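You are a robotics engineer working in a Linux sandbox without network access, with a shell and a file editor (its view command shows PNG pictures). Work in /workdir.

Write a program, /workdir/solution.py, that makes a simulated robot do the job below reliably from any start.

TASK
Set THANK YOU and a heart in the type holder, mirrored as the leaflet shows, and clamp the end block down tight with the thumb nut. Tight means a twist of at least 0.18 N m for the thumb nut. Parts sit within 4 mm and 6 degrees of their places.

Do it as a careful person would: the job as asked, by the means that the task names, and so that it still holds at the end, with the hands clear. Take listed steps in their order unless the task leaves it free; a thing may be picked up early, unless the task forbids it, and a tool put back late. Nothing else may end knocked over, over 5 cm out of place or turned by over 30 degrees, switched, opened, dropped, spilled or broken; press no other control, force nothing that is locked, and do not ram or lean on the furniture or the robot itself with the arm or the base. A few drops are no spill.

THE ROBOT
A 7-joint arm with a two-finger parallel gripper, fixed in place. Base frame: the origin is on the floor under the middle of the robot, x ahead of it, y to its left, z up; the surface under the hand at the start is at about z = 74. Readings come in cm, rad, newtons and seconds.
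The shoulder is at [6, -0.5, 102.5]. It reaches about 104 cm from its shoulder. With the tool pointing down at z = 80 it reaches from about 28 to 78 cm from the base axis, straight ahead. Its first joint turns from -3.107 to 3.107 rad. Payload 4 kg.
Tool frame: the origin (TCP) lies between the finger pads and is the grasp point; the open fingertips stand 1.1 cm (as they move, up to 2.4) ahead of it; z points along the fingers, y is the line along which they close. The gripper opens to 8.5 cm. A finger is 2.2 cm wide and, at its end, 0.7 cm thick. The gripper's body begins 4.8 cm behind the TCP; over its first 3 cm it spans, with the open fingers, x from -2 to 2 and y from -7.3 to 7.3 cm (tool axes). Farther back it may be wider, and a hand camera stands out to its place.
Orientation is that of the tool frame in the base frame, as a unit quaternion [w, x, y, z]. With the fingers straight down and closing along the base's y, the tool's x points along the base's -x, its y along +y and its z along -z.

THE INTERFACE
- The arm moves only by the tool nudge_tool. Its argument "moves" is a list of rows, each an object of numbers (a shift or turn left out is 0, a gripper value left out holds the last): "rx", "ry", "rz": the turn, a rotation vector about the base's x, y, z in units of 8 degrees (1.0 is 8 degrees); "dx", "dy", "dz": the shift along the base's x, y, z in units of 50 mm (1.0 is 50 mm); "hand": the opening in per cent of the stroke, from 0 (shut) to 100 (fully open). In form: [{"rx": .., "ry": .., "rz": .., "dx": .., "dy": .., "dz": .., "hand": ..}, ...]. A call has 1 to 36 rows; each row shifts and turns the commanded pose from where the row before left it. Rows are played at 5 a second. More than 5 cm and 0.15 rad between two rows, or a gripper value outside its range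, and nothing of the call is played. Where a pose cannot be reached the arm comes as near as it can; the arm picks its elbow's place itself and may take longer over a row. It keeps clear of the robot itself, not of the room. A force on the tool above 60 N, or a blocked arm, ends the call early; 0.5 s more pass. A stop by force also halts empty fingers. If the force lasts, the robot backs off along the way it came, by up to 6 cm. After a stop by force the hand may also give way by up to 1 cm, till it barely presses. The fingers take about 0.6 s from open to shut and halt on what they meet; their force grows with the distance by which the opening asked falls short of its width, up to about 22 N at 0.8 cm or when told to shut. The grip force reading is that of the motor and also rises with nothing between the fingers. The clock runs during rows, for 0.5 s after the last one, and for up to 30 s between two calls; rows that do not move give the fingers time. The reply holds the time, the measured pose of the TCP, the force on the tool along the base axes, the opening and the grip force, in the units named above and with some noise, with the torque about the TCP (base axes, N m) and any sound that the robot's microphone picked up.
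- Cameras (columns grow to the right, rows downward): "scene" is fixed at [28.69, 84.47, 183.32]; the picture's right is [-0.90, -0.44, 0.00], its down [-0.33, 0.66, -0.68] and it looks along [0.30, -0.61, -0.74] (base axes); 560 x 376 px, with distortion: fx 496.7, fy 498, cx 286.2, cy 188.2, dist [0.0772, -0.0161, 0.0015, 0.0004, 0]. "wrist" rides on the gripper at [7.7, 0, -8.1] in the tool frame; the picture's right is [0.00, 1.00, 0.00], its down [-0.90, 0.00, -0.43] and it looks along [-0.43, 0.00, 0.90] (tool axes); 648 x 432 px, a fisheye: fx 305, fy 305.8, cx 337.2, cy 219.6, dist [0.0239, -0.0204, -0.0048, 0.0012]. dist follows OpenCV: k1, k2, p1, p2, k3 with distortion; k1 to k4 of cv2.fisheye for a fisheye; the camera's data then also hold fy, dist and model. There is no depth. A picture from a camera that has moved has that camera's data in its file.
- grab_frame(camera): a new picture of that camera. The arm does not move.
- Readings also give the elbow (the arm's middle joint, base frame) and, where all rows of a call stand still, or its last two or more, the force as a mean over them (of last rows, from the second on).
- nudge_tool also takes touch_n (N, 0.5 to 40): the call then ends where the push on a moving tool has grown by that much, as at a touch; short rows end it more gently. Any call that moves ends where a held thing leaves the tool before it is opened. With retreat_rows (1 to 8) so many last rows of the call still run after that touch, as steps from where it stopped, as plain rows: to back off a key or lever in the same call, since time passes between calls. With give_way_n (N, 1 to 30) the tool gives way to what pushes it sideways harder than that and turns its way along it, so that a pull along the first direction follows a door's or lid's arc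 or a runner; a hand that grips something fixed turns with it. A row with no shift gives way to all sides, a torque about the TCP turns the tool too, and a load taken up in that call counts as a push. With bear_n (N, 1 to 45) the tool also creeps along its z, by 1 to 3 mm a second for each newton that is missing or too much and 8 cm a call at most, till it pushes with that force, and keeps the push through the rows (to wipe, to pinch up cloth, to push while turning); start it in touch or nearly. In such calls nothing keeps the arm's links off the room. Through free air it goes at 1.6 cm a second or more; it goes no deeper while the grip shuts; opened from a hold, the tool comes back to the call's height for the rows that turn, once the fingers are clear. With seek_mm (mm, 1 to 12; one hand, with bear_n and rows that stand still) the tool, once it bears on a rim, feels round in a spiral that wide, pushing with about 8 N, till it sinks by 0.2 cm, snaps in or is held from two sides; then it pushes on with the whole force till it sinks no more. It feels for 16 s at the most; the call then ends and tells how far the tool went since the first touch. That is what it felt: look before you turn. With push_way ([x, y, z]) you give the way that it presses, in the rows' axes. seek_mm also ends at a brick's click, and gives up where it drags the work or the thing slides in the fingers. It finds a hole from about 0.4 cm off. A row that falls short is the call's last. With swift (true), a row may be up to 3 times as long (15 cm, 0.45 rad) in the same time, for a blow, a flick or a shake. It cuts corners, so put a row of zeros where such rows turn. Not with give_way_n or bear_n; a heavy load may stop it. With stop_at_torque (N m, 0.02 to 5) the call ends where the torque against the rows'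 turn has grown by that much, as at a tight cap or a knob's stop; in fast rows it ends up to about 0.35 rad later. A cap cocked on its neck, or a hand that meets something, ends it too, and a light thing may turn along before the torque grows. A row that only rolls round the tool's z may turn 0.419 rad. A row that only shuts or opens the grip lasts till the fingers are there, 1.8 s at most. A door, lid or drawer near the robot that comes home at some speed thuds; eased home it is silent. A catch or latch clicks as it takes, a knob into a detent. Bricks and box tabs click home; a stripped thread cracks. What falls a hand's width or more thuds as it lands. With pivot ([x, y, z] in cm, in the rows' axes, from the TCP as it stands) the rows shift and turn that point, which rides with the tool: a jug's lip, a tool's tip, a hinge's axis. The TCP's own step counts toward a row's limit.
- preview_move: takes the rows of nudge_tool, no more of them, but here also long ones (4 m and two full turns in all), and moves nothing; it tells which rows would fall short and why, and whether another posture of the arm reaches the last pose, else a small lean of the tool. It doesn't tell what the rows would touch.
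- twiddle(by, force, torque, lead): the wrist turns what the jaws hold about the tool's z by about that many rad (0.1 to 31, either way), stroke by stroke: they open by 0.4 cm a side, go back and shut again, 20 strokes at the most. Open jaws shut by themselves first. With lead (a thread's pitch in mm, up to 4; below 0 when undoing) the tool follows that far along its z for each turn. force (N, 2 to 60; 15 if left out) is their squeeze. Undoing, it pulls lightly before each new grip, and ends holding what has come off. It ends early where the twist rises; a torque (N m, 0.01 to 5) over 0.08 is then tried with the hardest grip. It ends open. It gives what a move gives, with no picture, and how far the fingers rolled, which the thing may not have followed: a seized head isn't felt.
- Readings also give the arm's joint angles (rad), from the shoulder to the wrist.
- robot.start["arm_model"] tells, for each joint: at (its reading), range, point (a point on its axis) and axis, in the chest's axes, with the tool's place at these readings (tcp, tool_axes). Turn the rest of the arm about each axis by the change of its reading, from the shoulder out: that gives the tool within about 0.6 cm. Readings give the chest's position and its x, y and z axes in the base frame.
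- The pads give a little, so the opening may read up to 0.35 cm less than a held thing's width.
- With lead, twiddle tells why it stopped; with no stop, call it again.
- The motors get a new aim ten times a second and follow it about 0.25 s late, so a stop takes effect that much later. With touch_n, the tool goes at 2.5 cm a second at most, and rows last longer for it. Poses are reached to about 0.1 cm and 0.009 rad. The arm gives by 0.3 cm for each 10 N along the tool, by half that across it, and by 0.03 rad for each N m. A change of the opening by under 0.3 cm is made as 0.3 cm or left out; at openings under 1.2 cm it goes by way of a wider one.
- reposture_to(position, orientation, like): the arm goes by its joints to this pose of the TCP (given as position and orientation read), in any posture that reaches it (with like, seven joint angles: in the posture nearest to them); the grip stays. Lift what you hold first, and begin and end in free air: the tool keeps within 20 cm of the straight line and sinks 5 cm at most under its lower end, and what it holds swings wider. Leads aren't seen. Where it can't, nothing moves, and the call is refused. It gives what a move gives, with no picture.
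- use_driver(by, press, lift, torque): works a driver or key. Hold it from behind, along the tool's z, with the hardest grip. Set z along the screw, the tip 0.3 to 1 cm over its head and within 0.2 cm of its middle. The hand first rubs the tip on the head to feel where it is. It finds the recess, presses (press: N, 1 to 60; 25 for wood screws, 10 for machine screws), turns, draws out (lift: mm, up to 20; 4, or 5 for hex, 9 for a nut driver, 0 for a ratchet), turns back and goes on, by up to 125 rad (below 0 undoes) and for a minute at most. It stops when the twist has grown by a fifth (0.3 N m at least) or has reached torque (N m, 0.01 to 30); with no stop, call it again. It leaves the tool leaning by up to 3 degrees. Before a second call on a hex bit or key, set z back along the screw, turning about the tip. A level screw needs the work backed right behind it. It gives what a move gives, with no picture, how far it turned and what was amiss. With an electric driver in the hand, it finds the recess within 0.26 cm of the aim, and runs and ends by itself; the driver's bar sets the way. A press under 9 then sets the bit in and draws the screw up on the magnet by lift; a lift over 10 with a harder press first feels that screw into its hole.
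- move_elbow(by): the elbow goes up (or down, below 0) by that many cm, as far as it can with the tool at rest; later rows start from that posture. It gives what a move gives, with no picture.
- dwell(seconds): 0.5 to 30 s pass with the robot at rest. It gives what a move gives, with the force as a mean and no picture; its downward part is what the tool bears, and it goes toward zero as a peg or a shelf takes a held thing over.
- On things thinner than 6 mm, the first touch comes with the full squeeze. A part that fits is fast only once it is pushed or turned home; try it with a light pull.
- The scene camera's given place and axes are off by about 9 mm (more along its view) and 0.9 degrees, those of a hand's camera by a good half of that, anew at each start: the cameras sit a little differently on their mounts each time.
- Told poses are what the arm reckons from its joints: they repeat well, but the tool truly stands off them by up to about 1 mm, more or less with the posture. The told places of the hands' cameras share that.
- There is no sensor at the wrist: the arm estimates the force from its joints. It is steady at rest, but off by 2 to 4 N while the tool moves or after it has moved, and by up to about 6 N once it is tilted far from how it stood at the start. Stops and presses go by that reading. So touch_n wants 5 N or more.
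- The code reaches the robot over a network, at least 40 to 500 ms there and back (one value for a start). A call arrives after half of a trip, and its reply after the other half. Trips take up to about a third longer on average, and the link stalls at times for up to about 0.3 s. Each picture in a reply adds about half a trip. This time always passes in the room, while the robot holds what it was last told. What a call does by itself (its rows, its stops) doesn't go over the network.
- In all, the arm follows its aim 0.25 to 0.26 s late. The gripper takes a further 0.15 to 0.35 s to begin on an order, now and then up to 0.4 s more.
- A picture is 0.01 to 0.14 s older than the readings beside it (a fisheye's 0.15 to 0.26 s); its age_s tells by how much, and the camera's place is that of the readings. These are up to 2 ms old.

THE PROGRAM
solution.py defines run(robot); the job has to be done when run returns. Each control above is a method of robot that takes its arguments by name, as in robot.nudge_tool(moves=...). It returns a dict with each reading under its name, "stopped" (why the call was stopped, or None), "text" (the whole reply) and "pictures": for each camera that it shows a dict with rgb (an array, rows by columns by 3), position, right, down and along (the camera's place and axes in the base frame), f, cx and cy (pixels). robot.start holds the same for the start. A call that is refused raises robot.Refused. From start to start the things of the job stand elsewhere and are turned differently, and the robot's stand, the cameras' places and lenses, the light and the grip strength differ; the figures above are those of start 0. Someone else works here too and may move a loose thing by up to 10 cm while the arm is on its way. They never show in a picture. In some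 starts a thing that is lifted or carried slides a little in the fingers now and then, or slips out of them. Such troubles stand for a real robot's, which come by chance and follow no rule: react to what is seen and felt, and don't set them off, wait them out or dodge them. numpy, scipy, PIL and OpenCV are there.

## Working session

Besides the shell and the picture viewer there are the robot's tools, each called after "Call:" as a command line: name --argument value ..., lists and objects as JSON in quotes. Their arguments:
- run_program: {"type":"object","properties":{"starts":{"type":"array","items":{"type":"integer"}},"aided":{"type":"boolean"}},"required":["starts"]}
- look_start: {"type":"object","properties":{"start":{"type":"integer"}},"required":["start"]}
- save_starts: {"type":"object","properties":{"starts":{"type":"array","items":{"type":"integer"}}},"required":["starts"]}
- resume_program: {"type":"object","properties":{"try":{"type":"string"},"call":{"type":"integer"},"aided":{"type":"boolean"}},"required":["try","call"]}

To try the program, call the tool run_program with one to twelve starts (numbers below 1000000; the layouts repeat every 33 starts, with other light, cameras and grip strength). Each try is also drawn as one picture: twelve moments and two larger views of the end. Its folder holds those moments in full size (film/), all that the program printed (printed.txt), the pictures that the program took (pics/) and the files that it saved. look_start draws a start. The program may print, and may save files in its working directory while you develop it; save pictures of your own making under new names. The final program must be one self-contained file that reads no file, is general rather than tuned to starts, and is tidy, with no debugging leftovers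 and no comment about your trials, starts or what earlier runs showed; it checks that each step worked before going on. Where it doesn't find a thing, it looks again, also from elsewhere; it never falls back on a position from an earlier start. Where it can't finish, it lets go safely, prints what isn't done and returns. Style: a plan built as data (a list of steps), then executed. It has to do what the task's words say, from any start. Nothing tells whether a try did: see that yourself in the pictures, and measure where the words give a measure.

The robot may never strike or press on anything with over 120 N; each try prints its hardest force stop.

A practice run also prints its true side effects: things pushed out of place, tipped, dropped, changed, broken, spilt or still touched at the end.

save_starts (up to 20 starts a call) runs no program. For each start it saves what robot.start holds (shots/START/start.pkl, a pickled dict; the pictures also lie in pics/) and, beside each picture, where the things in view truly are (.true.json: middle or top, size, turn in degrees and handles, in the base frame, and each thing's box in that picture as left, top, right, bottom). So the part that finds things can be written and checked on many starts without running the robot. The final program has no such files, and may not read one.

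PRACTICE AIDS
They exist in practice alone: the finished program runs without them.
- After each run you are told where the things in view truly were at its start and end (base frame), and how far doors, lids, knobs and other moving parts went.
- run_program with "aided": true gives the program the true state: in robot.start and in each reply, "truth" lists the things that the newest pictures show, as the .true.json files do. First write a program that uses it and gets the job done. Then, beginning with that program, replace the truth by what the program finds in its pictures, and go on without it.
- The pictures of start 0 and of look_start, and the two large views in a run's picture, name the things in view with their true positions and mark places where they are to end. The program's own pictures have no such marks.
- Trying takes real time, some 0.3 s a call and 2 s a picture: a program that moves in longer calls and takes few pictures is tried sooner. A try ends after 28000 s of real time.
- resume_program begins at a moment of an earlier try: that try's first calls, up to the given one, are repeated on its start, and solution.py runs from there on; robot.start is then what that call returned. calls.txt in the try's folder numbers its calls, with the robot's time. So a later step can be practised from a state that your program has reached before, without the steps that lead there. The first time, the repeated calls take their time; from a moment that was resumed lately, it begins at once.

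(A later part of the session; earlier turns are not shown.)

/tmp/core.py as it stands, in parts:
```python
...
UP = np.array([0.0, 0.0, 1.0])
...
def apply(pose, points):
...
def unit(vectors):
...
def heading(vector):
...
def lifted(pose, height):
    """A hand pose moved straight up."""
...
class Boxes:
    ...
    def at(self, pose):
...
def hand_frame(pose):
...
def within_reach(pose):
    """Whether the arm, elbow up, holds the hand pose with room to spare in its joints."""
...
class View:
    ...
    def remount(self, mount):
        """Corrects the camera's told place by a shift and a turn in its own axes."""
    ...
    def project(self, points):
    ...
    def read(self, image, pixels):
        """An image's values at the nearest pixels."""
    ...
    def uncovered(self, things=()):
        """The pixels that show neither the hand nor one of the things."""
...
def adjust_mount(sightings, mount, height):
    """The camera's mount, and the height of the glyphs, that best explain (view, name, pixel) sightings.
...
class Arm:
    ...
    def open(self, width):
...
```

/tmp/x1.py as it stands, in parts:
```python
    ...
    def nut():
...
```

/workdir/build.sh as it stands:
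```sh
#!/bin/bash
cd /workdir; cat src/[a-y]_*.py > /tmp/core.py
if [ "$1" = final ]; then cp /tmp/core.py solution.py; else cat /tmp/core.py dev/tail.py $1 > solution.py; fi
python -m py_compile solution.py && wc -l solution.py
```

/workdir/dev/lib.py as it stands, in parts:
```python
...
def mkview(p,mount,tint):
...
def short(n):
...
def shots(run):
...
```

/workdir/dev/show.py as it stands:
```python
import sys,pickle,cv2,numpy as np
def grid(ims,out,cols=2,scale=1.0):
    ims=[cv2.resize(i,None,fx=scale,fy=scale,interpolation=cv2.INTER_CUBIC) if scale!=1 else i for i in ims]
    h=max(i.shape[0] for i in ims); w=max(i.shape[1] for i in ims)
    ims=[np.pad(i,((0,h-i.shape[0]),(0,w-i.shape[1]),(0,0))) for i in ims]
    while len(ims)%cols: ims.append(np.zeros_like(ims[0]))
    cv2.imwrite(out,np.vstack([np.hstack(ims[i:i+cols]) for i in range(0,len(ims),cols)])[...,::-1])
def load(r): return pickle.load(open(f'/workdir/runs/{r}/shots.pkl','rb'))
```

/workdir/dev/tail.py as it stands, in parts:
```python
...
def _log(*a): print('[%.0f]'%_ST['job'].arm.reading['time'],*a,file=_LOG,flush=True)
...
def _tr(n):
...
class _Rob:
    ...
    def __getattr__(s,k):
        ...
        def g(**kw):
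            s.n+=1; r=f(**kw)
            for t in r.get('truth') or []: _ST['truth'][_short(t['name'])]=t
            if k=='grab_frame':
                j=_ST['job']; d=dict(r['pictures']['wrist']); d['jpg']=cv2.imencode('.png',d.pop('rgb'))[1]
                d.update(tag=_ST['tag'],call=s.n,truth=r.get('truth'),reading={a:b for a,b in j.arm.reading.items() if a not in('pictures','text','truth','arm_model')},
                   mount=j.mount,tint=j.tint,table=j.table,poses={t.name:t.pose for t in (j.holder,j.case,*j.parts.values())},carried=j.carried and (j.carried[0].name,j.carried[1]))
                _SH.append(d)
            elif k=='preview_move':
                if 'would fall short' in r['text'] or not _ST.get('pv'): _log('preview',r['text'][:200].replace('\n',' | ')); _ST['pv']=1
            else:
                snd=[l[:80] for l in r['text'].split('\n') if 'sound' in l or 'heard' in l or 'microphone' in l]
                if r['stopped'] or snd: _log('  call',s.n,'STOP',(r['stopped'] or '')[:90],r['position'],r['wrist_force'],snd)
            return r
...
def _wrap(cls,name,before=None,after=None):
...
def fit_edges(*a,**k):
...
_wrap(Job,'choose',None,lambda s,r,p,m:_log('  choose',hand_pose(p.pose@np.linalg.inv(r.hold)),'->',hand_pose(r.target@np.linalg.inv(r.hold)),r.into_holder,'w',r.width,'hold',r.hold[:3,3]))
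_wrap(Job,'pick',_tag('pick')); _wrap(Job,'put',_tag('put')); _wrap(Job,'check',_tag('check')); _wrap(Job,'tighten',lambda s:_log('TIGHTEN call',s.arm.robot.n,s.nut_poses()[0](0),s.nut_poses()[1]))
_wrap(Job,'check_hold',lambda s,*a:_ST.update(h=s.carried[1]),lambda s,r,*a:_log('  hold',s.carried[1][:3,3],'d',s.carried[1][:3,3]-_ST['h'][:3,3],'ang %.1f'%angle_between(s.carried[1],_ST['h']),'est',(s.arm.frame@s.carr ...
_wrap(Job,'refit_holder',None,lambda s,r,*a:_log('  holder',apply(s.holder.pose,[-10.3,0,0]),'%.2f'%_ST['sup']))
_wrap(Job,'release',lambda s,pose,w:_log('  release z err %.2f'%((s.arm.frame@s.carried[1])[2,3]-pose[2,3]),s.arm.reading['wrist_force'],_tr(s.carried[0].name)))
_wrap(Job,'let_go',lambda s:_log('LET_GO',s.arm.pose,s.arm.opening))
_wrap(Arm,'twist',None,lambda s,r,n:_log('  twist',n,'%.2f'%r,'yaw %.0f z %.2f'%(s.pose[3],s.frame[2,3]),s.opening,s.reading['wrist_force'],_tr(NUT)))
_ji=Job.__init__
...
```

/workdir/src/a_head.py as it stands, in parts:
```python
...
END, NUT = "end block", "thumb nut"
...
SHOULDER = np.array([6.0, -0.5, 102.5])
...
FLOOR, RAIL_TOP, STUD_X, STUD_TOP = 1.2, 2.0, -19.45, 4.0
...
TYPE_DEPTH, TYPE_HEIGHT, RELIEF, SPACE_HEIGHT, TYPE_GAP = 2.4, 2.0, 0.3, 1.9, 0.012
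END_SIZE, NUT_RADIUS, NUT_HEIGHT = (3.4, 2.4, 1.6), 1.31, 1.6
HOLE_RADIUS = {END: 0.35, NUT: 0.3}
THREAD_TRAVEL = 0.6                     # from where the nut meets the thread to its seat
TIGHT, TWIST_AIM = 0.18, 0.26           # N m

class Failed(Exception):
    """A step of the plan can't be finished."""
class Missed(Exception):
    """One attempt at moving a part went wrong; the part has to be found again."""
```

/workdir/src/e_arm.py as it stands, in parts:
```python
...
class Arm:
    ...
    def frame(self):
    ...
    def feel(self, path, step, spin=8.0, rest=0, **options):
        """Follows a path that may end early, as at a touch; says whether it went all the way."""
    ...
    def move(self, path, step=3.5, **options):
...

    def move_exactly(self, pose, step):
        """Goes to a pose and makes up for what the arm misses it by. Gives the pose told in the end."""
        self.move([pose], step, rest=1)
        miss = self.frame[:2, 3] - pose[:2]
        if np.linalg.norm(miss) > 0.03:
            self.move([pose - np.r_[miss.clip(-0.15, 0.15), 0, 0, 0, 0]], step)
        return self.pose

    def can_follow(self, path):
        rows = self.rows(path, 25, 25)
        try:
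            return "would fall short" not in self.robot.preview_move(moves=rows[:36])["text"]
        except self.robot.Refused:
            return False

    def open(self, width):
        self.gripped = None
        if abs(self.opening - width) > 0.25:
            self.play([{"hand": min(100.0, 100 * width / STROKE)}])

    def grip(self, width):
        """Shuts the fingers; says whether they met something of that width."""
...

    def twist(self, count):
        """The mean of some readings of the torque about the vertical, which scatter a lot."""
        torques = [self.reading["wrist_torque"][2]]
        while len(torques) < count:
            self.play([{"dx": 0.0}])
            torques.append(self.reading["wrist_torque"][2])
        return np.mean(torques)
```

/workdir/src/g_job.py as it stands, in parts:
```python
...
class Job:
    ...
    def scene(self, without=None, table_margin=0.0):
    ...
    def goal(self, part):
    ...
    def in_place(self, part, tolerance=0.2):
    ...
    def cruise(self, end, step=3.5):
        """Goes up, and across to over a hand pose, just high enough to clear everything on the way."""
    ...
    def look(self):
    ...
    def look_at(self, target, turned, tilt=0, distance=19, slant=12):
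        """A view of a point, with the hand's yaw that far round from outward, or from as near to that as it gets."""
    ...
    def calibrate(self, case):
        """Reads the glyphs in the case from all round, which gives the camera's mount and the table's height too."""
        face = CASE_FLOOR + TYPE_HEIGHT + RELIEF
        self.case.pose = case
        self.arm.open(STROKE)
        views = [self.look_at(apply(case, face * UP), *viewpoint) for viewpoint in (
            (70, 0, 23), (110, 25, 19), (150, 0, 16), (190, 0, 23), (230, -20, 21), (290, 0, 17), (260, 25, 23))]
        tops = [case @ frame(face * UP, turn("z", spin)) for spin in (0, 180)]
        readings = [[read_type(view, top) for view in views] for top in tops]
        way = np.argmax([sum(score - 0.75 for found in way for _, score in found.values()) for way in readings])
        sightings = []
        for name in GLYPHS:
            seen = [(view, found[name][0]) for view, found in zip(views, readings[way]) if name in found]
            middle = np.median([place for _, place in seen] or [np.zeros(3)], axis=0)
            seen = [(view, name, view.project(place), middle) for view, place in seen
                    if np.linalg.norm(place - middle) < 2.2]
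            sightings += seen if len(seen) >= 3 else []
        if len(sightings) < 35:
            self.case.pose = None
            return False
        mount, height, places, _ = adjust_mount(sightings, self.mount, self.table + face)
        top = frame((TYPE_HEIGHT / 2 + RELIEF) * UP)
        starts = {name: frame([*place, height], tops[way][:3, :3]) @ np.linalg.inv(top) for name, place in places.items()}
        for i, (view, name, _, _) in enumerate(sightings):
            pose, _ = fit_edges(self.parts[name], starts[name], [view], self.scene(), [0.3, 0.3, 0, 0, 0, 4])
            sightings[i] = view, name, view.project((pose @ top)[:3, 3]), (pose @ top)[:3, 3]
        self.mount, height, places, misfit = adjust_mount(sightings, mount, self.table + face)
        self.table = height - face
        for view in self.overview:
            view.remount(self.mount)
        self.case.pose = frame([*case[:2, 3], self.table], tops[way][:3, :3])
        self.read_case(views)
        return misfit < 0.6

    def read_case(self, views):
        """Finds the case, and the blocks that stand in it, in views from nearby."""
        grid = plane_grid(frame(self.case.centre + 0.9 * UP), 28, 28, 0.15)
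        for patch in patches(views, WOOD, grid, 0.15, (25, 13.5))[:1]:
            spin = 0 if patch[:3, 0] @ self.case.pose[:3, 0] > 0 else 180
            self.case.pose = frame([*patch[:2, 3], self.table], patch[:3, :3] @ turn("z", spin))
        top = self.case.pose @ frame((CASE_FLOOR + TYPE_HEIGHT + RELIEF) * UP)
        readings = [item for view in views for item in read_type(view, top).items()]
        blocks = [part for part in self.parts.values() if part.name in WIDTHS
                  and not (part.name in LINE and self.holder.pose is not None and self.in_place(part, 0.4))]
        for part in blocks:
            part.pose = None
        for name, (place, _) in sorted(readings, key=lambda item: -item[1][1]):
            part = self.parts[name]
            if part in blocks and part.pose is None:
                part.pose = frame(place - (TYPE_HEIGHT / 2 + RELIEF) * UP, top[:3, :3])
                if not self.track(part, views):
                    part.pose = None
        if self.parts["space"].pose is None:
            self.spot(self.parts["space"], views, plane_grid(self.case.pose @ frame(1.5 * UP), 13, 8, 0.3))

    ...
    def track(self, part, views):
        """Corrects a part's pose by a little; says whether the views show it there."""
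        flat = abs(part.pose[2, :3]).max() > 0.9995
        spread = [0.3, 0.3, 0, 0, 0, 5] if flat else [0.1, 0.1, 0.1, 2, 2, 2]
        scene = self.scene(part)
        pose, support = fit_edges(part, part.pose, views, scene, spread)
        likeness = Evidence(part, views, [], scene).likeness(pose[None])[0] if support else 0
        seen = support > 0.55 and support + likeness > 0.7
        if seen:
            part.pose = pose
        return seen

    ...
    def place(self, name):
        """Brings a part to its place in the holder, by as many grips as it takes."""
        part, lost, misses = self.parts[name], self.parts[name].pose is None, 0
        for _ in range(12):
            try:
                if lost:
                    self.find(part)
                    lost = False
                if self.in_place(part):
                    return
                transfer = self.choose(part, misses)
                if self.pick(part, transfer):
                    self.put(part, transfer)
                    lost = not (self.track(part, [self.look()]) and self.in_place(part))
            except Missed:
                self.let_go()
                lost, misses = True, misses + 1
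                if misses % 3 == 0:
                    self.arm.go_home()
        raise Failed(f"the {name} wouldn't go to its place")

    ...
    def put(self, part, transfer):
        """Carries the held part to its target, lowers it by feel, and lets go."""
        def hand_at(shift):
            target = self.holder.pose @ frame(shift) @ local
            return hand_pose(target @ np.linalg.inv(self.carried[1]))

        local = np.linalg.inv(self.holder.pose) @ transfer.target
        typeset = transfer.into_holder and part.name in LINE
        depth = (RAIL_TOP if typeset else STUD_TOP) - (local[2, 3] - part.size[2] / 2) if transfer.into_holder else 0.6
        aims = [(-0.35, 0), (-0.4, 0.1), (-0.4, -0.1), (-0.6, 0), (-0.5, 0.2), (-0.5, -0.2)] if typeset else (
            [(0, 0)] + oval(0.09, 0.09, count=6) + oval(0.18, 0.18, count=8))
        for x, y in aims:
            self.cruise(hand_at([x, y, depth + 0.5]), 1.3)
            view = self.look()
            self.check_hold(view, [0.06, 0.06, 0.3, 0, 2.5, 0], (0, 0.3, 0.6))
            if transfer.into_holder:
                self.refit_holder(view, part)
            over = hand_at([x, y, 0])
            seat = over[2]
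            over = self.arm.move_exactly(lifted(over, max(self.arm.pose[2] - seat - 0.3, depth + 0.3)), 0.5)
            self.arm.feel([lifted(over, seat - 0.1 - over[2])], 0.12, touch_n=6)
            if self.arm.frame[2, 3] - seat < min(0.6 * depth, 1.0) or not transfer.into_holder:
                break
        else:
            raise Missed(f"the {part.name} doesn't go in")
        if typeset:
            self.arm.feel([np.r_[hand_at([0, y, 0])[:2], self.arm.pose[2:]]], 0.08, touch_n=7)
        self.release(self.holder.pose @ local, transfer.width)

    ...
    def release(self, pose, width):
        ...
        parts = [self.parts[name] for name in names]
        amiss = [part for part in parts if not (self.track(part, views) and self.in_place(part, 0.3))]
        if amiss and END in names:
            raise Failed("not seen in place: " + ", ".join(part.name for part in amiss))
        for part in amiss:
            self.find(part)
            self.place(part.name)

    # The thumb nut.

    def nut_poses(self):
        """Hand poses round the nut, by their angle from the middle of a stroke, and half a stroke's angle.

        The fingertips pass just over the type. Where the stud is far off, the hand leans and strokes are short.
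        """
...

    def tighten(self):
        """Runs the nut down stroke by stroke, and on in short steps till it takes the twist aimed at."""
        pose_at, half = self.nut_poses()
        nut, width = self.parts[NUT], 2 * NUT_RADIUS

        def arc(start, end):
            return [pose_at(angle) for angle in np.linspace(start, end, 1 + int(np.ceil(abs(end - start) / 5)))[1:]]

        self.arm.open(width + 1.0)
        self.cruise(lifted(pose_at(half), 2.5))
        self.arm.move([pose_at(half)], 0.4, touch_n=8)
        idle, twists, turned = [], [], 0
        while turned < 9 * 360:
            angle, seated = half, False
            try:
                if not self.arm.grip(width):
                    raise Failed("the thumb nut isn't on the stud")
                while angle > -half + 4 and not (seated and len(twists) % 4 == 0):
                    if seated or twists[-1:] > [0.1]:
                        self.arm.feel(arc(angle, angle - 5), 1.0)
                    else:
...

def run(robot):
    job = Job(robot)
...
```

View /tmp/a.png

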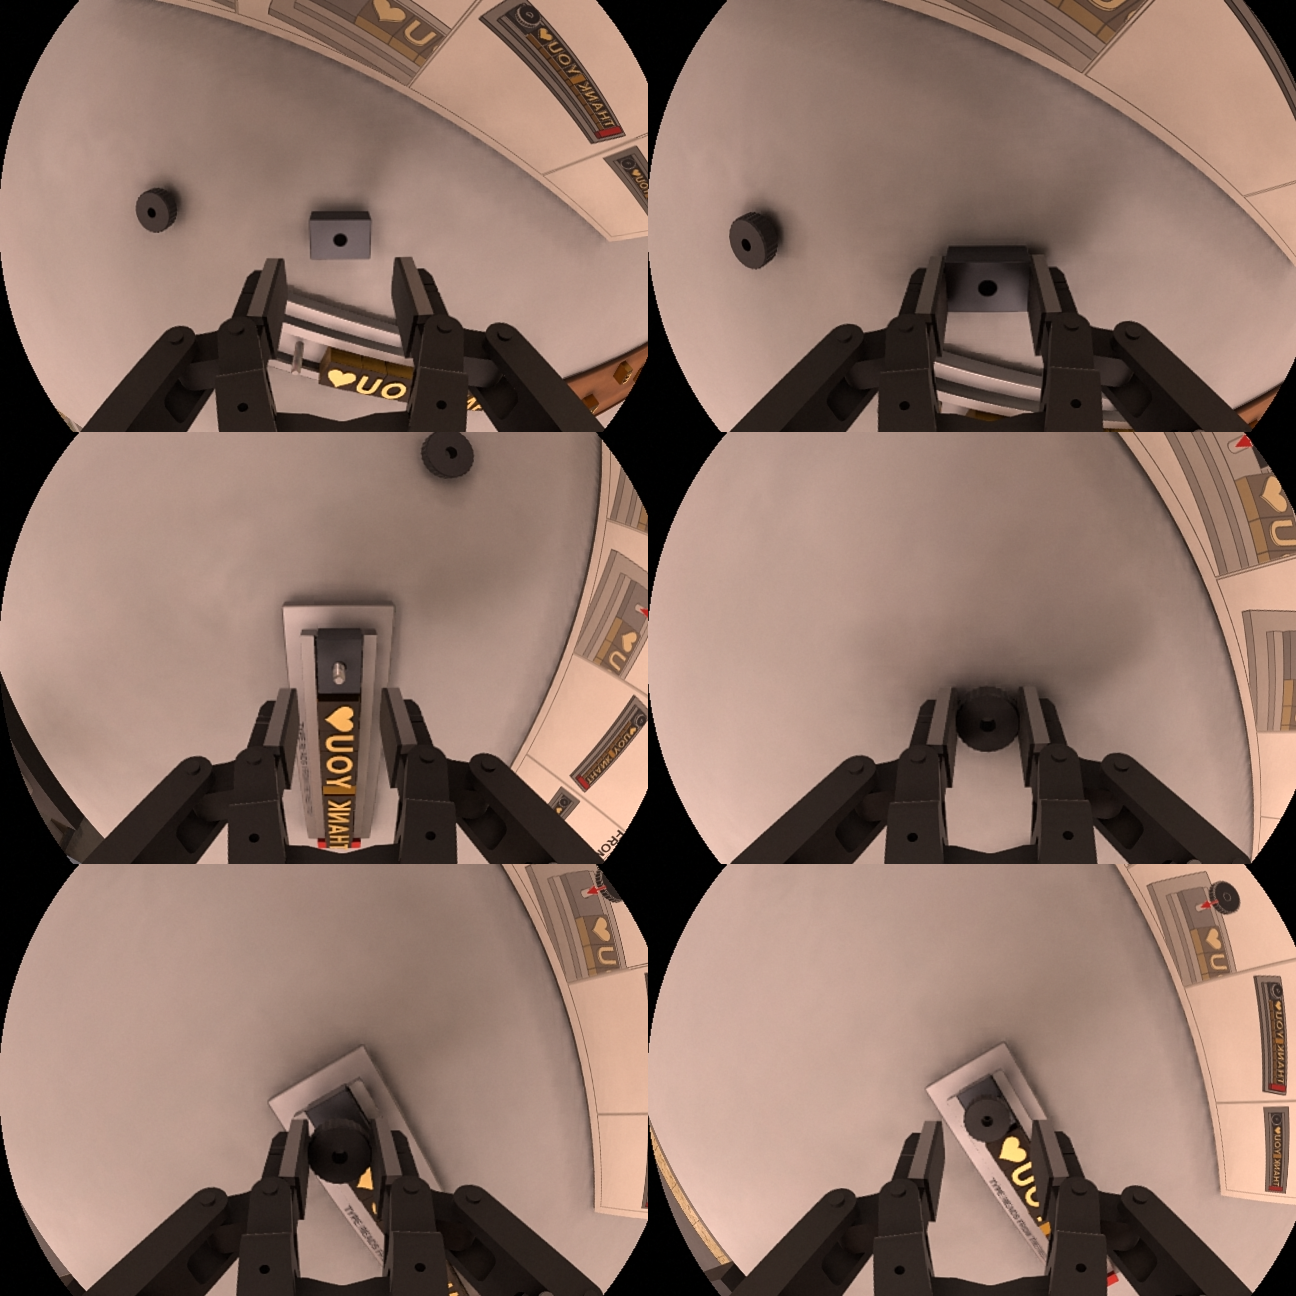

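```bash
cd /workdir && cat > /tmp/t11.py <<'E'
exec(open('/workdir/dev/lib.py').read())
def probe(p,pt,tag):
    v=mkview(p,p['mount'],p['tint']); uv=np.rint(v.project(np.array(pt))).astype(int)
    if not v.read(v.uncovered(),uv): return
    rgb=p['rgb']/p['tint']; s=rgb[10:250:4,60:600:4].reshape(-1,3); g=np.ptp(s,axis=1)<0.15*s.max(1); rgb=rgb/np.percentile(s[g],65)
    c=rgb[uv[1],uv[0]]; l=np.log(c+0.06)
    print(tag,p['tag'],c,'warm %.2f'%(l[0]-l[2]),'cls',v.classes[uv[1],uv[0]],'elev %.2f'%unit(v.eye-pt)[2])
S=shots('011_start0')
for i in list(range(1,6))+list(range(13,18))+[91,92]: probe(S[i],[77.3,27.0,75.6],i)
S=shots('011_start3')
for i in list(range(1,6))+list(range(13,18)): S[i]['mount']=np.array([0.56,0.07,1.81,-0.11,0.9,0.11]); probe(S[i],[61.9+0.1,37.5+1.0,75.6],i)
E
python /tmp/t11.py
```

```text
1 sweep  [0.34 0.33 0.33] warm 0.03 cls [0. 0. 1. 0. 0. 0.] elev 0.71
2 sweep  [0.35 0.32 0.31] warm 0.09 cls [0. 0. 1. 0. 0. 0.] elev 0.79
3 sweep  [0.56 0.55 0.56] warm 0.00 cls [0.   0.   0.31 0.   0.   0.  ] elev 0.77
13 holder  [0.34 0.33 0.34] warm -0.00 cls [0. 0. 1. 0. 0. 0.] elev 0.61
16 holder  [0.32 0.31 0.32] warm -0.01 cls [0. 0. 1. 0. 0. 0.] elev 0.88
91 pick end block [0.6  0.62 0.67] warm -0.09 cls [0.   0.   0.17 0.   0.   0.  ] elev 0.94
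92 pick end block [0.37 0.37 0.38] warm -0.03 cls [0.   0.   0.95 0.   0.   0.  ] elev 0.89
1 sweep  [0.42 0.43 0.45] warm -0.07 cls [0. 0. 1. 0. 0. 0.] elev 0.93
2 sweep  [0.41 0.42 0.44] warm -0.06 cls [0. 0. 1. 0. 0. 0.] elev 0.94
15 holder  [0.55 0.57 0.61] warm -0.09 cls [0.   0.   0.76 0.   0.   0.  ] elev 0.76
16 holder  [0.55 0.56 0.61] warm -0.09 cls [0.   0.   0.63 0.   0.   0.  ] elev 0.80
17 holder  [0.61 0.64 0.7 ] warm -0.12 cls [0.   0.   0.46 0.   0.   0.  ] elev 0.81
```

```bash
cd /workdir && python - <<'E'
import re
def sub(path,old,new,count=1):
    s=open(path).read(); assert s.count(old)>=1,(path,old); open(path,'w').write(s.replace(old,new,count))
G='src/g_job.py'; A='src/e_arm.py'
# calibration
sub(G,'''        views = [self.look_at(apply(case, face * UP), *viewpoint) for viewpoint in (
            (70, 0, 23), (110, 25, 19), (150, 0, 16), (190, 0, 23), (230, -20, 21), (290, 0, 17), (260, 25, 23))]
''','''        views = [self.look_at(apply(case, [x, 0, face]), *viewpoint) for x, *viewpoint in (
            (5, 70, 0, 23), (0, 110, 25, 19), (-4, 150, 0, 17), (4, 190, 0, 23), (0, 230, -20, 21), (-5, 290, 0, 19),
            (3, 260, 25, 23))]
''')
s=open(G).read()
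a=s.index("        mount, height, places, _ = adjust_mount(sightings"); b=s.index("        self.case.pose = frame([*case[:2, 3], self.table], tops[way]")
s=s[:a]+'''        mount, height, places, _ = adjust_mount(sightings, self.mount, self.table + face)
        for _ in range(2):
            for view in self.overview:
                view.remount(mount)
            sightings = []
            for (name, place), view in itertools.product(places.items(), views + self.overview):
                start = frame([*place, height], tops[way][:3, :3]) @ frame(-GLYPH_RISE * UP)
                if unit(view.eye - start[:3, 3])[2] > 0.6:
                    pose, support = fit_edges(self.parts[name], start, [view], self.scene(), [0.3, 0.3, 0, 0, 0, 4])
                    glyph = apply(pose, GLYPH_RISE * UP)
                    sightings += [(view, name, view.project(glyph), glyph)] * bool(support > 0.55)
            if len(sightings) < 35:
                self.case.pose = None
                return False
            mount, height, places, misfit = adjust_mount(sightings, mount, self.table + face)
        self.mount, self.table = mount, height - face
        for view in views + self.overview:
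            view.remount(mount)
'''+s[b:]
s=s.replace("place - (TYPE_HEIGHT / 2 + RELIEF) * UP","place - GLYPH_RISE * UP")
s=s.replace("seen = support > 0.55 and support + likeness > 0.7","seen = support > 0.55 and support + max(likeness, -0.1) > 0.7")
s=s.replace("lost = not (self.track(part, [self.look()]) and self.in_place(part))","lost = not self.track(part, [self.look()])")
# put
a=s.index("            over = hand_at([x, y, 0])\n"); b=s.index("        self.release(self.holder.pose @ local")
s=s[:a]+'''            seat = hand_at([x, y, 0])
            self.arm.move_exactly(lifted(seat, max(self.arm.pose[2] - seat[2] - 0.3, depth + 0.3)), 0.5)
            self.arm.lower(seat[2] + (0.2 if typeset else -0.1))
            if self.arm.frame[2, 3] - seat[2] < min(0.65 * depth, 1.0) or not transfer.into_holder:
                break
        else:
            raise Missed(f"the {part.name} doesn't go in")
        if typeset:
            self.arm.slide(hand_at([0, y, 0])[:3], self.holder.pose[:3, 0])
            self.arm.lower(seat[2] - 0.1)
'''+s[b:]
a=s.index("    # The thumb nut.\n"); b=s.index("def run(robot):")
s=s[:a]+'''    def tighten(self):
        """Runs the nut down stroke by stroke, and on in short steps till it takes the twist aimed at."""
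        turner = Turner(self.arm, apply(self.holder.pose, [STUD_X, 0, FLOOR + TYPE_HEIGHT + RELIEF + 0.15]))
        self.arm.open(Turner.OPEN)
        self.cruise(lifted(turner.pose_at(turner.half), 2.5))
        self.arm.move([turner.pose_at(turner.half)], 0.4, touch_n=8)
        tight, slips = False, 0
        while not tight and turner.turned < 3 * 360 * THREAD_TRAVEL / PITCH:
            if turner.stroke() and turner.turned < 360 * (THREAD_TRAVEL / PITCH + 0.5):
                continue
            twists = turner.strain()
            slips += np.mean(twists) > TIGHT
            tight = np.mean(twists[-4:]) > TWIST_AIM or slips >= 5
        self.arm.move([lifted(self.arm.pose, 4.5)], 1.0)
        self.parts[NUT].pose = self.goal(self.parts[NUT]) @ frame(-THREAD_TRAVEL * UP)
        if not tight:
            raise Failed("the thumb nut didn't come tight")


'''+s[b:]
open(G,'w').write(s)
sub('src/a_head.py','''THREAD_TRAVEL = 0.6                     # from where the nut meets the thread to its seat
TIGHT, TWIST_AIM = 0.18, 0.26           # N m''','''PITCH, THREAD_TRAVEL = 0.1, 0.6         # the travel is from where the nut meets the thread to its seat
TIGHT, TWIST_AIM = 0.18, 0.32           # N m''')
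sub('src/a_head.py','END_SIZE, NUT_RADIUS','GLYPH_RISE = TYPE_HEIGHT / 2 + RELIEF   # over the middle of a block\'s body\nEND_SIZE, NUT_RADIUS')
s=open(A).read()
a=s.index("    def move_exactly"); b=s.index("    def can_follow")
s=s[:a]+'''    def move_exactly(self, pose, step):
        """Goes to a pose and makes up for what the arm misses it by."""
        self.move([pose], step, rest=1)
        miss = self.frame[:2, 3] - pose[:2]
        if np.linalg.norm(miss) > 0.03:
            self.move([pose - np.r_[miss.clip(-0.15, 0.15), 0, 0, 0, 0]], step)

    def lower(self, height):
        """Brings the fingertips slowly down to a height, or to a touch."""
        self.feel([lifted(self.pose, height - self.pose[2])], 0.12, touch_n=6)

    def slide(self, place, way):
        """Moves the fingertips slowly along a way till they are abreast of a place, or to a touch."""
        for _ in range(3):
            rest = (place - self.frame[:3, 3]) @ way
            if abs(rest) < 0.05 or not self.feel([self.pose + np.r_[rest * way, 0, 0, 0]], 0.08, touch_n=7):
                break

'''+s[b:]
a=s.index("    def twist(self, count)")
s=s[:a].rstrip()+'''


class Turner:
    """Turns the thumb nut, with the fingertips passing over a point of the stud's axis.

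    Angles count from the middle of a stroke. Where the stud is far off, the hand leans and the strokes are short.
    """
    OPEN = 2 * NUT_RADIUS + 1.0

    def __init__(self, arm, point):
        self.arm, self.point, self.turned, self.idle = arm, point, 0.0, []
        for self.lean, self.half in itertools.product(range(0, 41, 2), (75, 45, 30)):
            if all(within_reach(self.pose_at(angle)) for angle in (-self.half, 0, self.half)):
                return
        raise Failed("the stud is out of reach")

    def pose_at(self, angle):
        """A leaning hand takes the nut near the low corners of its pads."""
        pose = np.r_[self.point, heading(self.point - SHOULDER) - 180 + angle, 0, self.lean]
        pose[:2] += hand_frame(pose)[:2, 0] * min(self.lean / 25, 0.5)
        return lifted(pose, 1.1 * np.sin(np.radians(self.lean)))

    @property
    def angle(self):
        return self.arm.pose[3] - self.pose_at(0)[3]

    def swing(self, end, **options):
        """Turns the hand to an angle; says whether it got there with what it held."""
        start, holding = self.angle, self.arm.gripped
        angles = np.linspace(start, end, 2 + int(abs(end - start) / 7.5))[1:]
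        try:
            return self.arm.feel([self.pose_at(angle) for angle in angles], 1.0, **options)
        except Missed:
            return False
        finally:
            self.turned += max(start - self.angle, 3) if holding else 0

    def grip_at(self, angle):
        self.swing(angle)
        if not self.arm.grip(2 * NUT_RADIUS):
            raise Failed("the thumb nut isn't on the stud")

    def stroke(self):
        """One stroke; says whether the nut ran freely."""
        self.grip_at(self.half)
        free = self.swing(-self.half, stop_at_torque=TWIST_AIM - 0.05)
        self.arm.open(self.OPEN)
        return free

    def strain(self):
        """Turns the nut in short steps till it takes the twist aimed at, and gives the twist after each step.

        Torque readings scatter and have an offset, so the same steps with open fingers serve as their zero.
        """
        steps, twists = np.arange(15, -19, -3), []
        if not self.idle:
            self.swing(18)
            for angle in steps:
                self.swing(angle)
                self.idle.append(self.arm.reading["wrist_torque"][2])
        self.grip_at(18)
        for angle in steps:
            held = self.swing(angle)
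            twists.append((self.arm.reading["wrist_torque"][2] - np.mean(self.idle)) * held)
            if not held or (len(twists) >= 4 and not 0.08 < np.mean(twists[-4:]) < TWIST_AIM):
                break
        self.arm.open(self.OPEN)
        return [0.0] * (4 - len(twists)) + twists


'''
open(A,'w').write(s)
T='dev/tail.py'; s=open(T).read()
s=s.replace(''',s.nut_poses()[0](0),s.nut_poses()[1]))''','))')
a=s.index("_wrap(Arm,'twist'"); b=s.index("_ji=Job")
s=s[:a]+'''_wrap(Turner,'strain',None,lambda s,r:_log('  strain',np.array(r),'idle %.2f'%np.mean(s.idle),'turned %.0f'%s.turned,_tr(NUT)))
_wrap(Turner,'stroke',None,lambda s,r:(not r or s.turned<160) and _log('  stroke',r,'lean',s.lean,s.half,'turned %.0f'%s.turned,_tr(NUT)))
'''+s[b:]
s=s.replace("""_log('  release z err %.2f'%((s.arm.frame@s.carried[1])[2,3]-pose[2,3]),""","""_log('  release err',(s.arm.frame@s.carried[1])[:3,3]-pose[:3,3],'goal',pose[:3,3],""")
s=s.replace("(r['stopped'] or '')[:90]","(r['stopped'] or '')[11:58]")
open(T,'w').write(s)
E
./build.sh && sed -n '/def put/,/def refit/p' src/g_job.py
```

```text
1426 solution.py
    def put(self, part, transfer):
        """Carries the held part to its target, lowers it by feel, and lets go."""
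        def hand_at(shift):
            target = self.holder.pose @ frame(shift) @ local
            return hand_pose(target @ np.linalg.inv(self.carried[1]))

        local = np.linalg.inv(self.holder.pose) @ transfer.target
        typeset = transfer.into_holder and part.name in LINE
        depth = (RAIL_TOP if typeset else STUD_TOP) - (local[2, 3] - part.size[2] / 2) if transfer.into_holder else 0.6
        aims = [(-0.35, 0), (-0.4, 0.1), (-0.4, -0.1), (-0.6, 0), (-0.5, 0.2), (-0.5, -0.2)] if typeset else (
            [(0, 0)] + oval(0.09, 0.09, count=6) + oval(0.18, 0.18, count=8))
        for x, y in aims:
            self.cruise(hand_at([x, y, depth + 0.5]), 1.3)
            view = self.look()
            self.check_hold(view, [0.06, 0.06, 0.3, 0, 2.5, 0], (0, 0.3, 0.6))
            if transfer.into_holder:
                self.refit_holder(view, part)
            seat = hand_at([x, y, 0])
            self.arm.move_exactly(lifted(seat, max(self.arm.pose[2] - seat[2] - 0.3, depth + 0.3)), 0.5)
            self.arm.lower(seat[2] + (0.2 if typeset else -0.1))
            if self.arm.frame[2, 3] - seat[2] < min(0.65 * depth, 1.0) or not transfer.into_holder:
                break
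        else:
            raise Missed(f"the {part.name} doesn't go in")
        if typeset:
            self.arm.slide(hand_at([0, y, 0])[:3], self.holder.pose[:3, 0])
            self.arm.lower(seat[2] - 0.1)
        self.release(self.holder.pose @ local, transfer.width)

    def refit_holder(self, view, carried):
```

Call:
run_program --starts '[3,17,19,20,9,15,16,29]' --aided true

```text
start 3: the program ran to its end; ended at 845 s after 434 calls; force stops 0; side effects: none; picture: runs/013_start3/film.png
truly, at the start (base frame, cm): letter t block middle [73.6, -6.1, 75.7], turned -94.0 degrees; letter h block middle [65.0, -0.9, 75.7], turned -94.0 degrees; letter a block middle [70.1, 8.0, 75.7], turned -94.0 degrees; letter n block middle [65.6, 8.3, 75.7], turned -94.0 degrees; letter k block middle [74.3, 3.1, 75.7], turned -94.0 degrees; blank space block middle [69.2, -5.8, 75.4], turned -94.0 degrees; letter y block middle [65.3, 3.7, 75.7], turned -94.0 degrees; letter o block middle [74.6, 7.7, 75.7], turned -94.0 degrees; letter u block middle [69.5, -1.2, 75.7], turned -94.0 degrees; heart type block middle [73.3, -10.7, 75.7], turned -94.0 degrees; end block middle [61.9, 37.5, 74.8], turned -99.0 degrees; thumb nut middle [80.4, 34.7, 74.8], turned -108.0 degrees
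truly, at the end (base frame, cm): letter t block middle [73.0, 22.7, 76.4], turned -90.0 degrees; letter h block middle [73.1, 24.3, 76.4], turned -91.0 degrees; letter a block middle [73.1, 26.2, 76.4], turned -91.0 degrees; letter n block middle [73.1, 28.1, 76.4], turned -91.0 degrees; letter k block middle [73.1, 29.9, 76.4], turned -91.0 degrees; blank space block middle [73.1, 31.3, 76.1], turned 89.0 degrees; letter y block middle [73.1, 32.6, 76.4], turned -91.0 degrees; letter o block middle [73.1, 34.5, 76.4], turned -91.0 degrees; letter u block middle [73.2, 36.3, 76.4], turned -91.0 degrees; heart type block middle [73.2, 38.4, 76.4], turned -91.0 degrees; end block middle [73.2, 41.4, 76.0], turned -91.0 degrees; thumb nut middle [73.2, 41.3, 77.6], turned -117.0 degrees; type holder middle [73.1, 32.2, 76.0], turned -91.0 degrees; leaflet middle [96.0, 38.6, 87.3], turned -92.0 degrees; letter v block middle [69.8, 3.4, 75.7], turned -94.0 degrees; letter e block middle [74.0, -1.5, 75.7], turned -94.0 degrees
The line is set and the thumb nut is tight.

start 17: the program ran to its end; ended at 850 s after 536 calls; force stops 0; side effects: none; picture: runs/013_start17/film.png
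truly, at the start (base frame, cm): letter t block middle [75.3, -19.6, 75.7], turned -112.0 degrees; letter h block middle [68.6, -12.0, 75.7], turned -112.0 degrees; letter a block middle [76.2, -5.1, 75.7], turned -112.0 degrees; letter n block middle [72.0, -3.5, 75.7], turned -112.0 degrees; letter k block middle [78.7, -11.1, 75.7], turned -112.0 degrees; blank space block middle [71.1, -17.9, 75.4], turned -112.0 degrees; letter y block middle [70.3, -7.7, 75.7], turned -112.0 degrees; letter o block middle [80.4, -6.8, 75.7], turned -112.0 degrees; letter u block middle [72.8, -13.7, 75.7], turned -112.0 degrees; heart type block middle [73.5, -23.9, 75.7], turned -112.0 degrees; end block middle [79.4, 37.3, 74.8], turned -54.0 degrees; thumb nut middle [84.2, 43.2, 74.8], turned 134.0 degrees; letter l block middle [69.4, -22.2, 75.7], turned -112.0 degrees; type case middle [72.8, -13.7, 74.4], turned -112.0 degrees; letter v block middle [74.5, -9.4, 75.7], turned -112.0 degrees; letter e block middle [77.0, -15.3, 75.7], turned -112.0 degrees
truly, at the end (base frame, cm): letter t block middle [73.0, 7.7, 76.4], turned -90.0 degrees; letter h block middle [73.0, 9.4, 76.4], turned -90.0 degrees; letter a block middle [73.0, 11.2, 76.4], turned -90.0 degrees; letter n block middle [73.0, 13.1, 76.4], turned -90.0 degrees; letter k block middle [73.0, 14.9, 76.4], turned -90.0 degrees; blank space block middle [73.0, 16.3, 76.1], turned -90.0 degrees; letter y block middle [73.0, 17.7, 76.4], turned -90.0 degrees; letter o block middle [73.0, 19.5, 76.4], turned -90.0 degrees; letter u block middle [73.0, 21.4, 76.4], turned -90.0 degrees; heart type block middle [73.0, 23.4, 76.4], turned -90.0 degrees; end block middle [73.0, 26.4, 76.0], turned -90.0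 degrees; leaflet middle [107.3, -20.2, 87.3], turned -90.0 degrees; letter e block middle [77.1, -15.4, 75.7], turned -112.0 degrees; letter v block middle [74.5, -9.4, 75.7], turned -112.0 degrees; type case middle [72.8, -13.7, 74.4], turned -112.0 degrees; letter l block middle [69.4, -22.2, 75.7], turned -112.0 degrees
Stopped: the thumb nut wasn't found.
Not done: put the thumb nut on the stud; tighten the thumb nut; check the finished holder

start 19: the program ran to its end; ended at 829 s after 476 calls; force stops 0; side effects: none; picture: runs/013_start19/film.png
truly, at the start (base frame, cm): letter t block middle [66.1, -1.4, 75.7], turned -76.0 degrees; letter h block middle [56.2, 0.8, 75.7], turned -76.0 degrees; letter a block middle [58.3, 10.8, 75.7], turned -76.0 degrees; letter n block middle [54.0, 9.7, 75.7], turned -76.0 degrees; letter k block middle [63.8, 7.5, 75.7], turned -76.0 degrees; blank space block middle [61.7, -2.6, 75.4], turned -76.0 degrees; letter y block middle [55.1, 5.2, 75.7], turned -76.0 degrees; letter o block middle [62.7, 11.9, 75.7], turned -76.0 degrees; letter u block middle [60.6, 1.9, 75.7], turned -76.0 degrees; heart type block middle [67.2, -5.9, 75.7], turned -76.0 degrees; end block middle [75.8, 59.1, 74.8], turned 46.0 degrees; thumb nut middle [61.7, 53.5, 74.8], turned -118.0 degrees; letter v block middle [59.5, 6.4, 75.7], turned -76.0 degrees; type case middle [60.6, 1.9, 74.4], turned -76.0 degrees; letter e block middle [65.0, 3.0, 75.7], turned -76.0 degrees; letter l block middle [62.9, -7.0, 75.7], turned -76.0 degrees
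truly, at the end (base frame, cm): letter t block middle [68.0, 22.7, 76.4], turned -90.0 degrees; letter h block middle [68.0, 24.3, 76.4], turned -90.0 degrees; letter a block middle [67.9, 26.2, 76.4], turned -90.0 degrees; letter n block middle [68.0, 28.1, 76.4], turned -90.0 degrees; letter k block middle [68.0, 29.9, 76.4], turned -90.0 degrees; blank space block middle [68.0, 31.3, 76.1], turned -90.0 degrees; letter y block middle [68.0, 32.6, 76.4], turned -90.0 degrees; letter o block middle [67.9, 34.4, 76.4], turned -90.0 degrees; letter u block middle [67.9, 36.3, 76.4], turned -90.0 degrees; heart type block middle [67.9, 38.3, 76.4], turned -89.0 degrees; end block middle [67.9, 41.4, 76.0], turned 90.0 degrees; thumb nut middle [67.9, 41.4, 77.6], turned -134.0 degrees; type holder middle [67.9, 32.2, 76.0], turned -90.0 degrees; leaflet middle [90.1, 29.7, 87.3], turned -88.0 degrees; letter v block middle [59.5, 6.4, 75.7], turned -76.0 degrees; letter e block middle [65.0, 3.0, 75.7], turned -76.0 degrees
The line is set and the thumb nut is tight.

start 20: the program ran to its end; ended at 804 s after 442 calls; force stops 0; side effects: none; picture: runs/013_start20/film.png
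truly, at the start (base frame, cm): letter t block middle [67.3, -3.5, 75.7], turned -61.0 degrees; letter h block middle [57.2, -3.9, 75.7], turned -61.0 degrees; letter a block middle [56.6, 6.4, 75.7], turned -61.0 degrees; letter n block middle [52.7, 4.2, 75.7], turned -61.0 degrees; letter k block middle [62.8, 4.5, 75.7], turned -61.0 degrees; blank space block middle [63.4, -5.7, 75.4], turned -61.0 degrees; letter y block middle [55.0, 0.2, 75.7], turned -61.0 degrees; letter o block middle [60.6, 8.6, 75.7], turned -61.0 degrees; letter u block middle [61.1, -1.7, 75.7], turned -61.0 degrees; heart type block middle [69.6, -7.5, 75.7], turned -61.0 degrees; end block middle [84.2, 32.3, 74.8], turned 107.0 degrees; thumb nut middle [78.8, 57.8, 74.8], turned 10.0 degrees; letter l block middle [65.6, -9.7, 75.7], turned -61.0 degrees; type case middle [61.1, -1.7, 74.4], turned -61.0 degrees; letter v block middle [58.9, 2.3, 75.7], turned -61.0 degrees; letter e block middle [65.1, 0.5, 75.7], turned -61.0 degrees
truly, at the end (base frame, cm): letter t block middle [73.0, 17.8, 76.4], turned -90.0 degrees; letter h block middle [73.0, 19.5, 76.4], turned -90.0 degrees; letter a block middle [73.0, 21.3, 76.4], turned -90.0 degrees; letter n block middle [73.0, 23.2, 76.4], turned -90.0 degrees; letter k block middle [72.9, 25.0, 76.4], turned -90.0 degrees; blank space block middle [73.0, 26.4, 76.1], turned -90.0 degrees; letter y block middle [73.0, 27.8, 76.4], turned -90.0 degrees; letter o block middle [73.0, 29.6, 76.4], turned -90.0 degrees; letter u block middle [72.9, 31.5, 76.4], turned -90.0 degrees; heart type block middle [72.9, 33.5, 76.4], turned -90.0 degrees; end block middle [73.0, 36.4, 76.0], turned -90.0 degrees; thumb nut middle [72.9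, 36.4, 77.6], turned 0.0 degrees; type holder middle [73.0, 27.2, 76.0], turned -90.0 degrees; leaflet middle [101.7, 23.5, 87.3], turned -83.0 degrees; letter e block middle [65.1, 0.5, 75.7], turned -61.0 degrees; letter v block middle [58.9, 2.3, 75.7], turned -61.0 degrees
Stopped: not seen in place: Y.
Not done: check the finished holder

start 9: the program ran to its end; ended at 726 s after 530 calls; force stops 0; side effects: none; picture: runs/013_start9/film.png
truly, at the start (base frame, cm): letter t block middle [71.4, -17.2, 75.7], turned -87.0 degrees; letter h block middle [62.2, -13.0, 75.7], turned -87.0 degrees; letter a block middle [66.3, -3.6, 75.7], turned -87.0 degrees; letter n block middle [61.8, -3.8, 75.7], turned -87.0 degrees; letter k block middle [71.0, -8.0, 75.7], turned -87.0 degrees; blank space block middle [66.9, -17.4, 75.4], turned -87.0 degrees; letter y block middle [62.0, -8.4, 75.7], turned -87.0 degrees; letter o block middle [70.8, -3.4, 75.7], turned -87.0 degrees; letter u block middle [66.7, -12.8, 75.7], turned -87.0 degrees; heart type block middle [71.7, -21.8, 75.7], turned -87.0 degrees; end block middle [83.0, 37.5, 74.8], turned 21.0 degrees; thumb nut middle [78.5, -1.3, 74.8], turned -70.0 degrees
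truly, at the end (base frame, cm): letter t block middle [73.0, 7.7, 76.4], turned -90.0 degrees; letter h block middle [73.0, 9.3, 76.4], turned -90.0 degrees; letter a block middle [73.0, 11.2, 76.4], turned -90.0 degrees; letter n block middle [73.0, 13.1, 76.4], turned -90.0 degrees; letter k block middle [73.0, 14.8, 76.4], turned -90.0 degrees; blank space block middle [73.0, 16.2, 76.1], turned -90.0 degrees; letter y block middle [73.0, 17.6, 76.4], turned -90.0 degrees; letter o block middle [73.0, 19.4, 76.4], turned -90.0 degrees; letter u block middle [73.0, 21.3, 76.4], turned -90.0 degrees; heart type block middle [73.1, 23.3, 76.4], turned -90.0 degrees; end block middle [80.8, 36.3, 74.8], turned 35.0 degrees; thumb nut middle [78.5, -1.3, 74.8], turned -70.0 degrees; letter v block middle [66.7, -8.2, 75.7], turned -88.0 degrees; type holder middle [73.0, 17.2, 76.0], turned -90.0 degrees; type case middle [66.7, -12.8, 74.4], turned -87.0 degrees; letter e block middle [71.2, -12.6, 75.7], turned -87.0 degrees
Stopped: the end block wouldn't go to its place.
Not done: put the end block over the stud; put the thumb nut on the stud; tighten the thumb nut; check the finished holder

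start 15: the program ran to its end; ended at 769 s after 370 calls; force stops 0; side effects: none; picture: runs/013_start15/film.png
truly, at the start (base frame, cm): letter t block middle [64.0, -19.5, 75.7], turned -102.0 degrees; letter h block middle [56.2, -13.0, 75.7], turned -102.0 degrees; letter a block middle [62.6, -5.0, 75.7], turned -102.0 degrees; letter n block middle [58.2, -4.0, 75.7], turned -102.0 degrees; letter k block middle [66.0, -10.5, 75.7], turned -102.0 degrees; blank space block middle [59.6, -18.5, 75.4], turned -102.0 degrees; letter y block middle [57.2, -8.5, 75.7], turned -102.0 degrees; letter o block middle [67.0, -6.0, 75.7], turned -102.0 degrees; letter u block middle [60.6, -14.0, 75.7], turned -102.0 degrees; heart type block middle [63.0, -23.9, 75.7], turned -102.0 degrees; end block middle [52.6, 22.4, 74.8], turned 24.0 degrees; thumb nut middle [69.5, 31.1, 74.8], turned -73.0 degrees; letter l block middle [58.6, -23.0, 75.7], turned -102.0 degrees; letter v block middle [61.6, -9.5, 75.7], turned -102.0 degrees; type case middle [60.6, -14.0, 74.4], turned -102.0 degrees; letter e block middle [65.0, -15.0, 75.7], turned -102.0 degrees
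truly, at the end (base frame, cm): letter t block middle [63.0, 7.7, 76.4], turned -90.0 degrees; letter h block middle [63.0, 9.4, 76.4], turned -90.0 degrees; letter a block middle [63.0, 11.3, 76.4], turned -90.0 degrees; letter n block middle [62.9, 13.2, 76.4], turned -90.0 degrees; letter k block middle [63.0, 15.0, 76.4], turned -90.0 degrees; blank space block middle [63.0, 16.4, 76.1], turned -90.0 degrees; letter y block middle [62.9, 17.8, 76.4], turned -89.0 degrees; letter o block middle [62.9, 19.6, 76.4], turned -90.0 degrees; letter u block middle [63.0, 21.5, 76.4], turned -90.0 degrees; heart type block middle [62.9, 23.6, 76.4], turned -89.0 degrees; end block middle [62.9, 26.4, 76.0], turned 90.0 degrees; thumb nut middle [62.9, 26.4, 77.6], turned -88.0 degrees; type holder middle [62.9, 17.2, 76.0], turned -90.0 degrees; leaflet middle [90.4, 10.4, 87.3], turned -91.0 degrees; letter v block middle [61.6, -9.5, 75.7], turned -102.0 degrees; type case middle [60.6, -14.0, 74.4], turned -102.0 degrees
The line is set and the thumb nut is tight.

start 16: the program ran to its end; ended at 882 s after 404 calls; force stops 0; side effects: none; picture: runs/013_start16/film.png
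truly, at the start (base frame, cm): letter t block middle [69.0, -16.9, 75.7], turned -102.0 degrees; letter h block middle [61.1, -10.6, 75.7], turned -102.0 degrees; letter a block middle [67.4, -2.5, 75.7], turned -102.0 degrees; letter n block middle [63.0, -1.6, 75.7], turned -102.0 degrees; letter k block middle [70.8, -7.9, 75.7], turned -102.0 degrees; blank space block middle [64.6, -16.0, 75.4], turned -102.0 degrees; letter y block middle [62.0, -6.1, 75.7], turned -102.0 degrees; letter o block middle [71.8, -3.4, 75.7], turned -102.0 degrees; letter u block middle [65.5, -11.5, 75.7], turned -102.0 degrees; heart type block middle [68.0, -21.4, 75.7], turned -102.0 degrees; end block middle [70.4, 34.9, 74.8], turned 6.0 degrees; thumb nut middle [54.1, 26.1, 74.8], turned -108.0 degrees; type holder middle [63.0, 17.2, 76.0], turned -90.0 degrees
truly, at the end (base frame, cm): letter t block middle [63.0, 7.7, 76.4], turned -90.0 degrees; letter h block middle [63.0, 9.3, 76.4], turned -90.0 degrees; letter a block middle [63.0, 11.2, 76.4], turned -90.0 degrees; letter n block middle [63.0, 13.1, 76.4], turned -90.0 degrees; letter k block middle [63.0, 14.9, 76.4], turned -90.0 degrees; blank space block middle [62.9, 16.3, 76.1], turned -90.0 degrees; letter y block middle [63.0, 17.6, 76.4], turned -90.0 degrees; letter o block middle [63.0, 19.4, 76.4], turned -90.0 degrees; letter u block middle [63.0, 21.3, 76.4], turned -90.0 degrees; heart type block middle [63.0, 23.3, 76.4], turned -90.0 degrees; end block middle [62.9, 26.4, 76.0], turned 90.0 degrees; thumb nut middle [62.9, 26.4, 77.6], turned 175.0 degrees; type holder middle [63.0, 17.2, 76.0], turned -90.0 degrees; leaflet middle [90.4, 21.2, 87.3], turned -80.0 degrees; letter v block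 middle [66.4, -7.0, 75.7], turned -102.0 degrees; type case middle [65.5, -11.5, 74.4], turned -102.0 degrees
The line is set and the thumb nut is tight.

start 29: the program ran to its end; ended at 684 s after 354 calls; force stops 1, the hardest at 60 N; side effects: none; picture: runs/013_start29/film.png
truly, at the start (base frame, cm): letter t block middle [57.5, -9.8, 75.7], turned -107.0 degrees; letter h block middle [50.3, -2.8, 75.7], turned -107.0 degrees; letter a block middle [57.3, 4.7, 75.7], turned -107.0 degrees; letter n block middle [53.0, 6.0, 75.7], turned -107.0 degrees; letter k block middle [60.2, -1.0, 75.7], turned -107.0 degrees; blank space block middle [53.2, -8.5, 75.4], turned -107.0 degrees; letter y block middle [51.6, 1.6, 75.7], turned -107.0 degrees; letter o block middle [61.6, 3.4, 75.7], turned -107.0 degrees; letter u block middle [54.6, -4.1, 75.7], turned -107.0 degrees; heart type block middle [56.2, -14.2, 75.7], turned -107.0 degrees; end block middle [54.3, 32.6, 74.8], turned -176.0 degrees; thumb nut middle [71.3, 19.4, 74.8], turned -15.0 degrees; letter v block middle [55.9, 0.3, 75.7], turned -107.0 degrees; type case middle [54.6, -4.1, 74.4], turned -107.0 degrees; letter e block middle [58.9, -5.4, 75.7], turned -107.0 degrees; letter l block middle [51.9, -12.9, 75.7], turned -107.0 degrees
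truly, at the end (base frame, cm): letter t block middle [63.0, 17.8, 76.4], turned -90.0 degrees; letter h block middle [63.0, 19.4, 76.4], turned -90.0 degrees; letter a block middle [63.0, 21.3, 76.4], turned -90.0 degrees; letter n block middle [63.0, 23.2, 76.4], turned -90.0 degrees; letter k block middle [63.0, 25.0, 76.4], turned -90.0 degrees; blank space block middle [63.0, 26.4, 76.1], turned -90.0 degrees; letter y block middle [63.0, 27.8, 76.4], turned -90.0 degrees; letter o block middle [63.0, 29.6, 76.4], turned -90.0 degrees; letter u block middle [62.9, 31.5, 76.4], turned -90.0 degrees; heart type block middle [62.9, 33.4, 76.4], turned -90.0 degrees; end block middle [63.0, 36.5, 76.0], turned -90.0 degrees; thumb nut middle [63.0, 36.4, 77.6], turned -43.0 degrees; type holder middle [63.0, 27.2, 76.0], turned -90.0 degrees; leaflet middle [89.1, 16.6, 87.3], turned -97.0 degrees; letter v block middle [55.9, 0.3, 75.7], turned -107.0 degrees; type case middle [54.6, -4.1, 74.4], turned -107.0 degrees
The line is set and the thumb nut is tight.
```

```bash
cd /workdir; ls runs | tail -8
```

```text
013_start15
013_start16
013_start17
013_start19
013_start20
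013_start29
013_start3
013_start9
```

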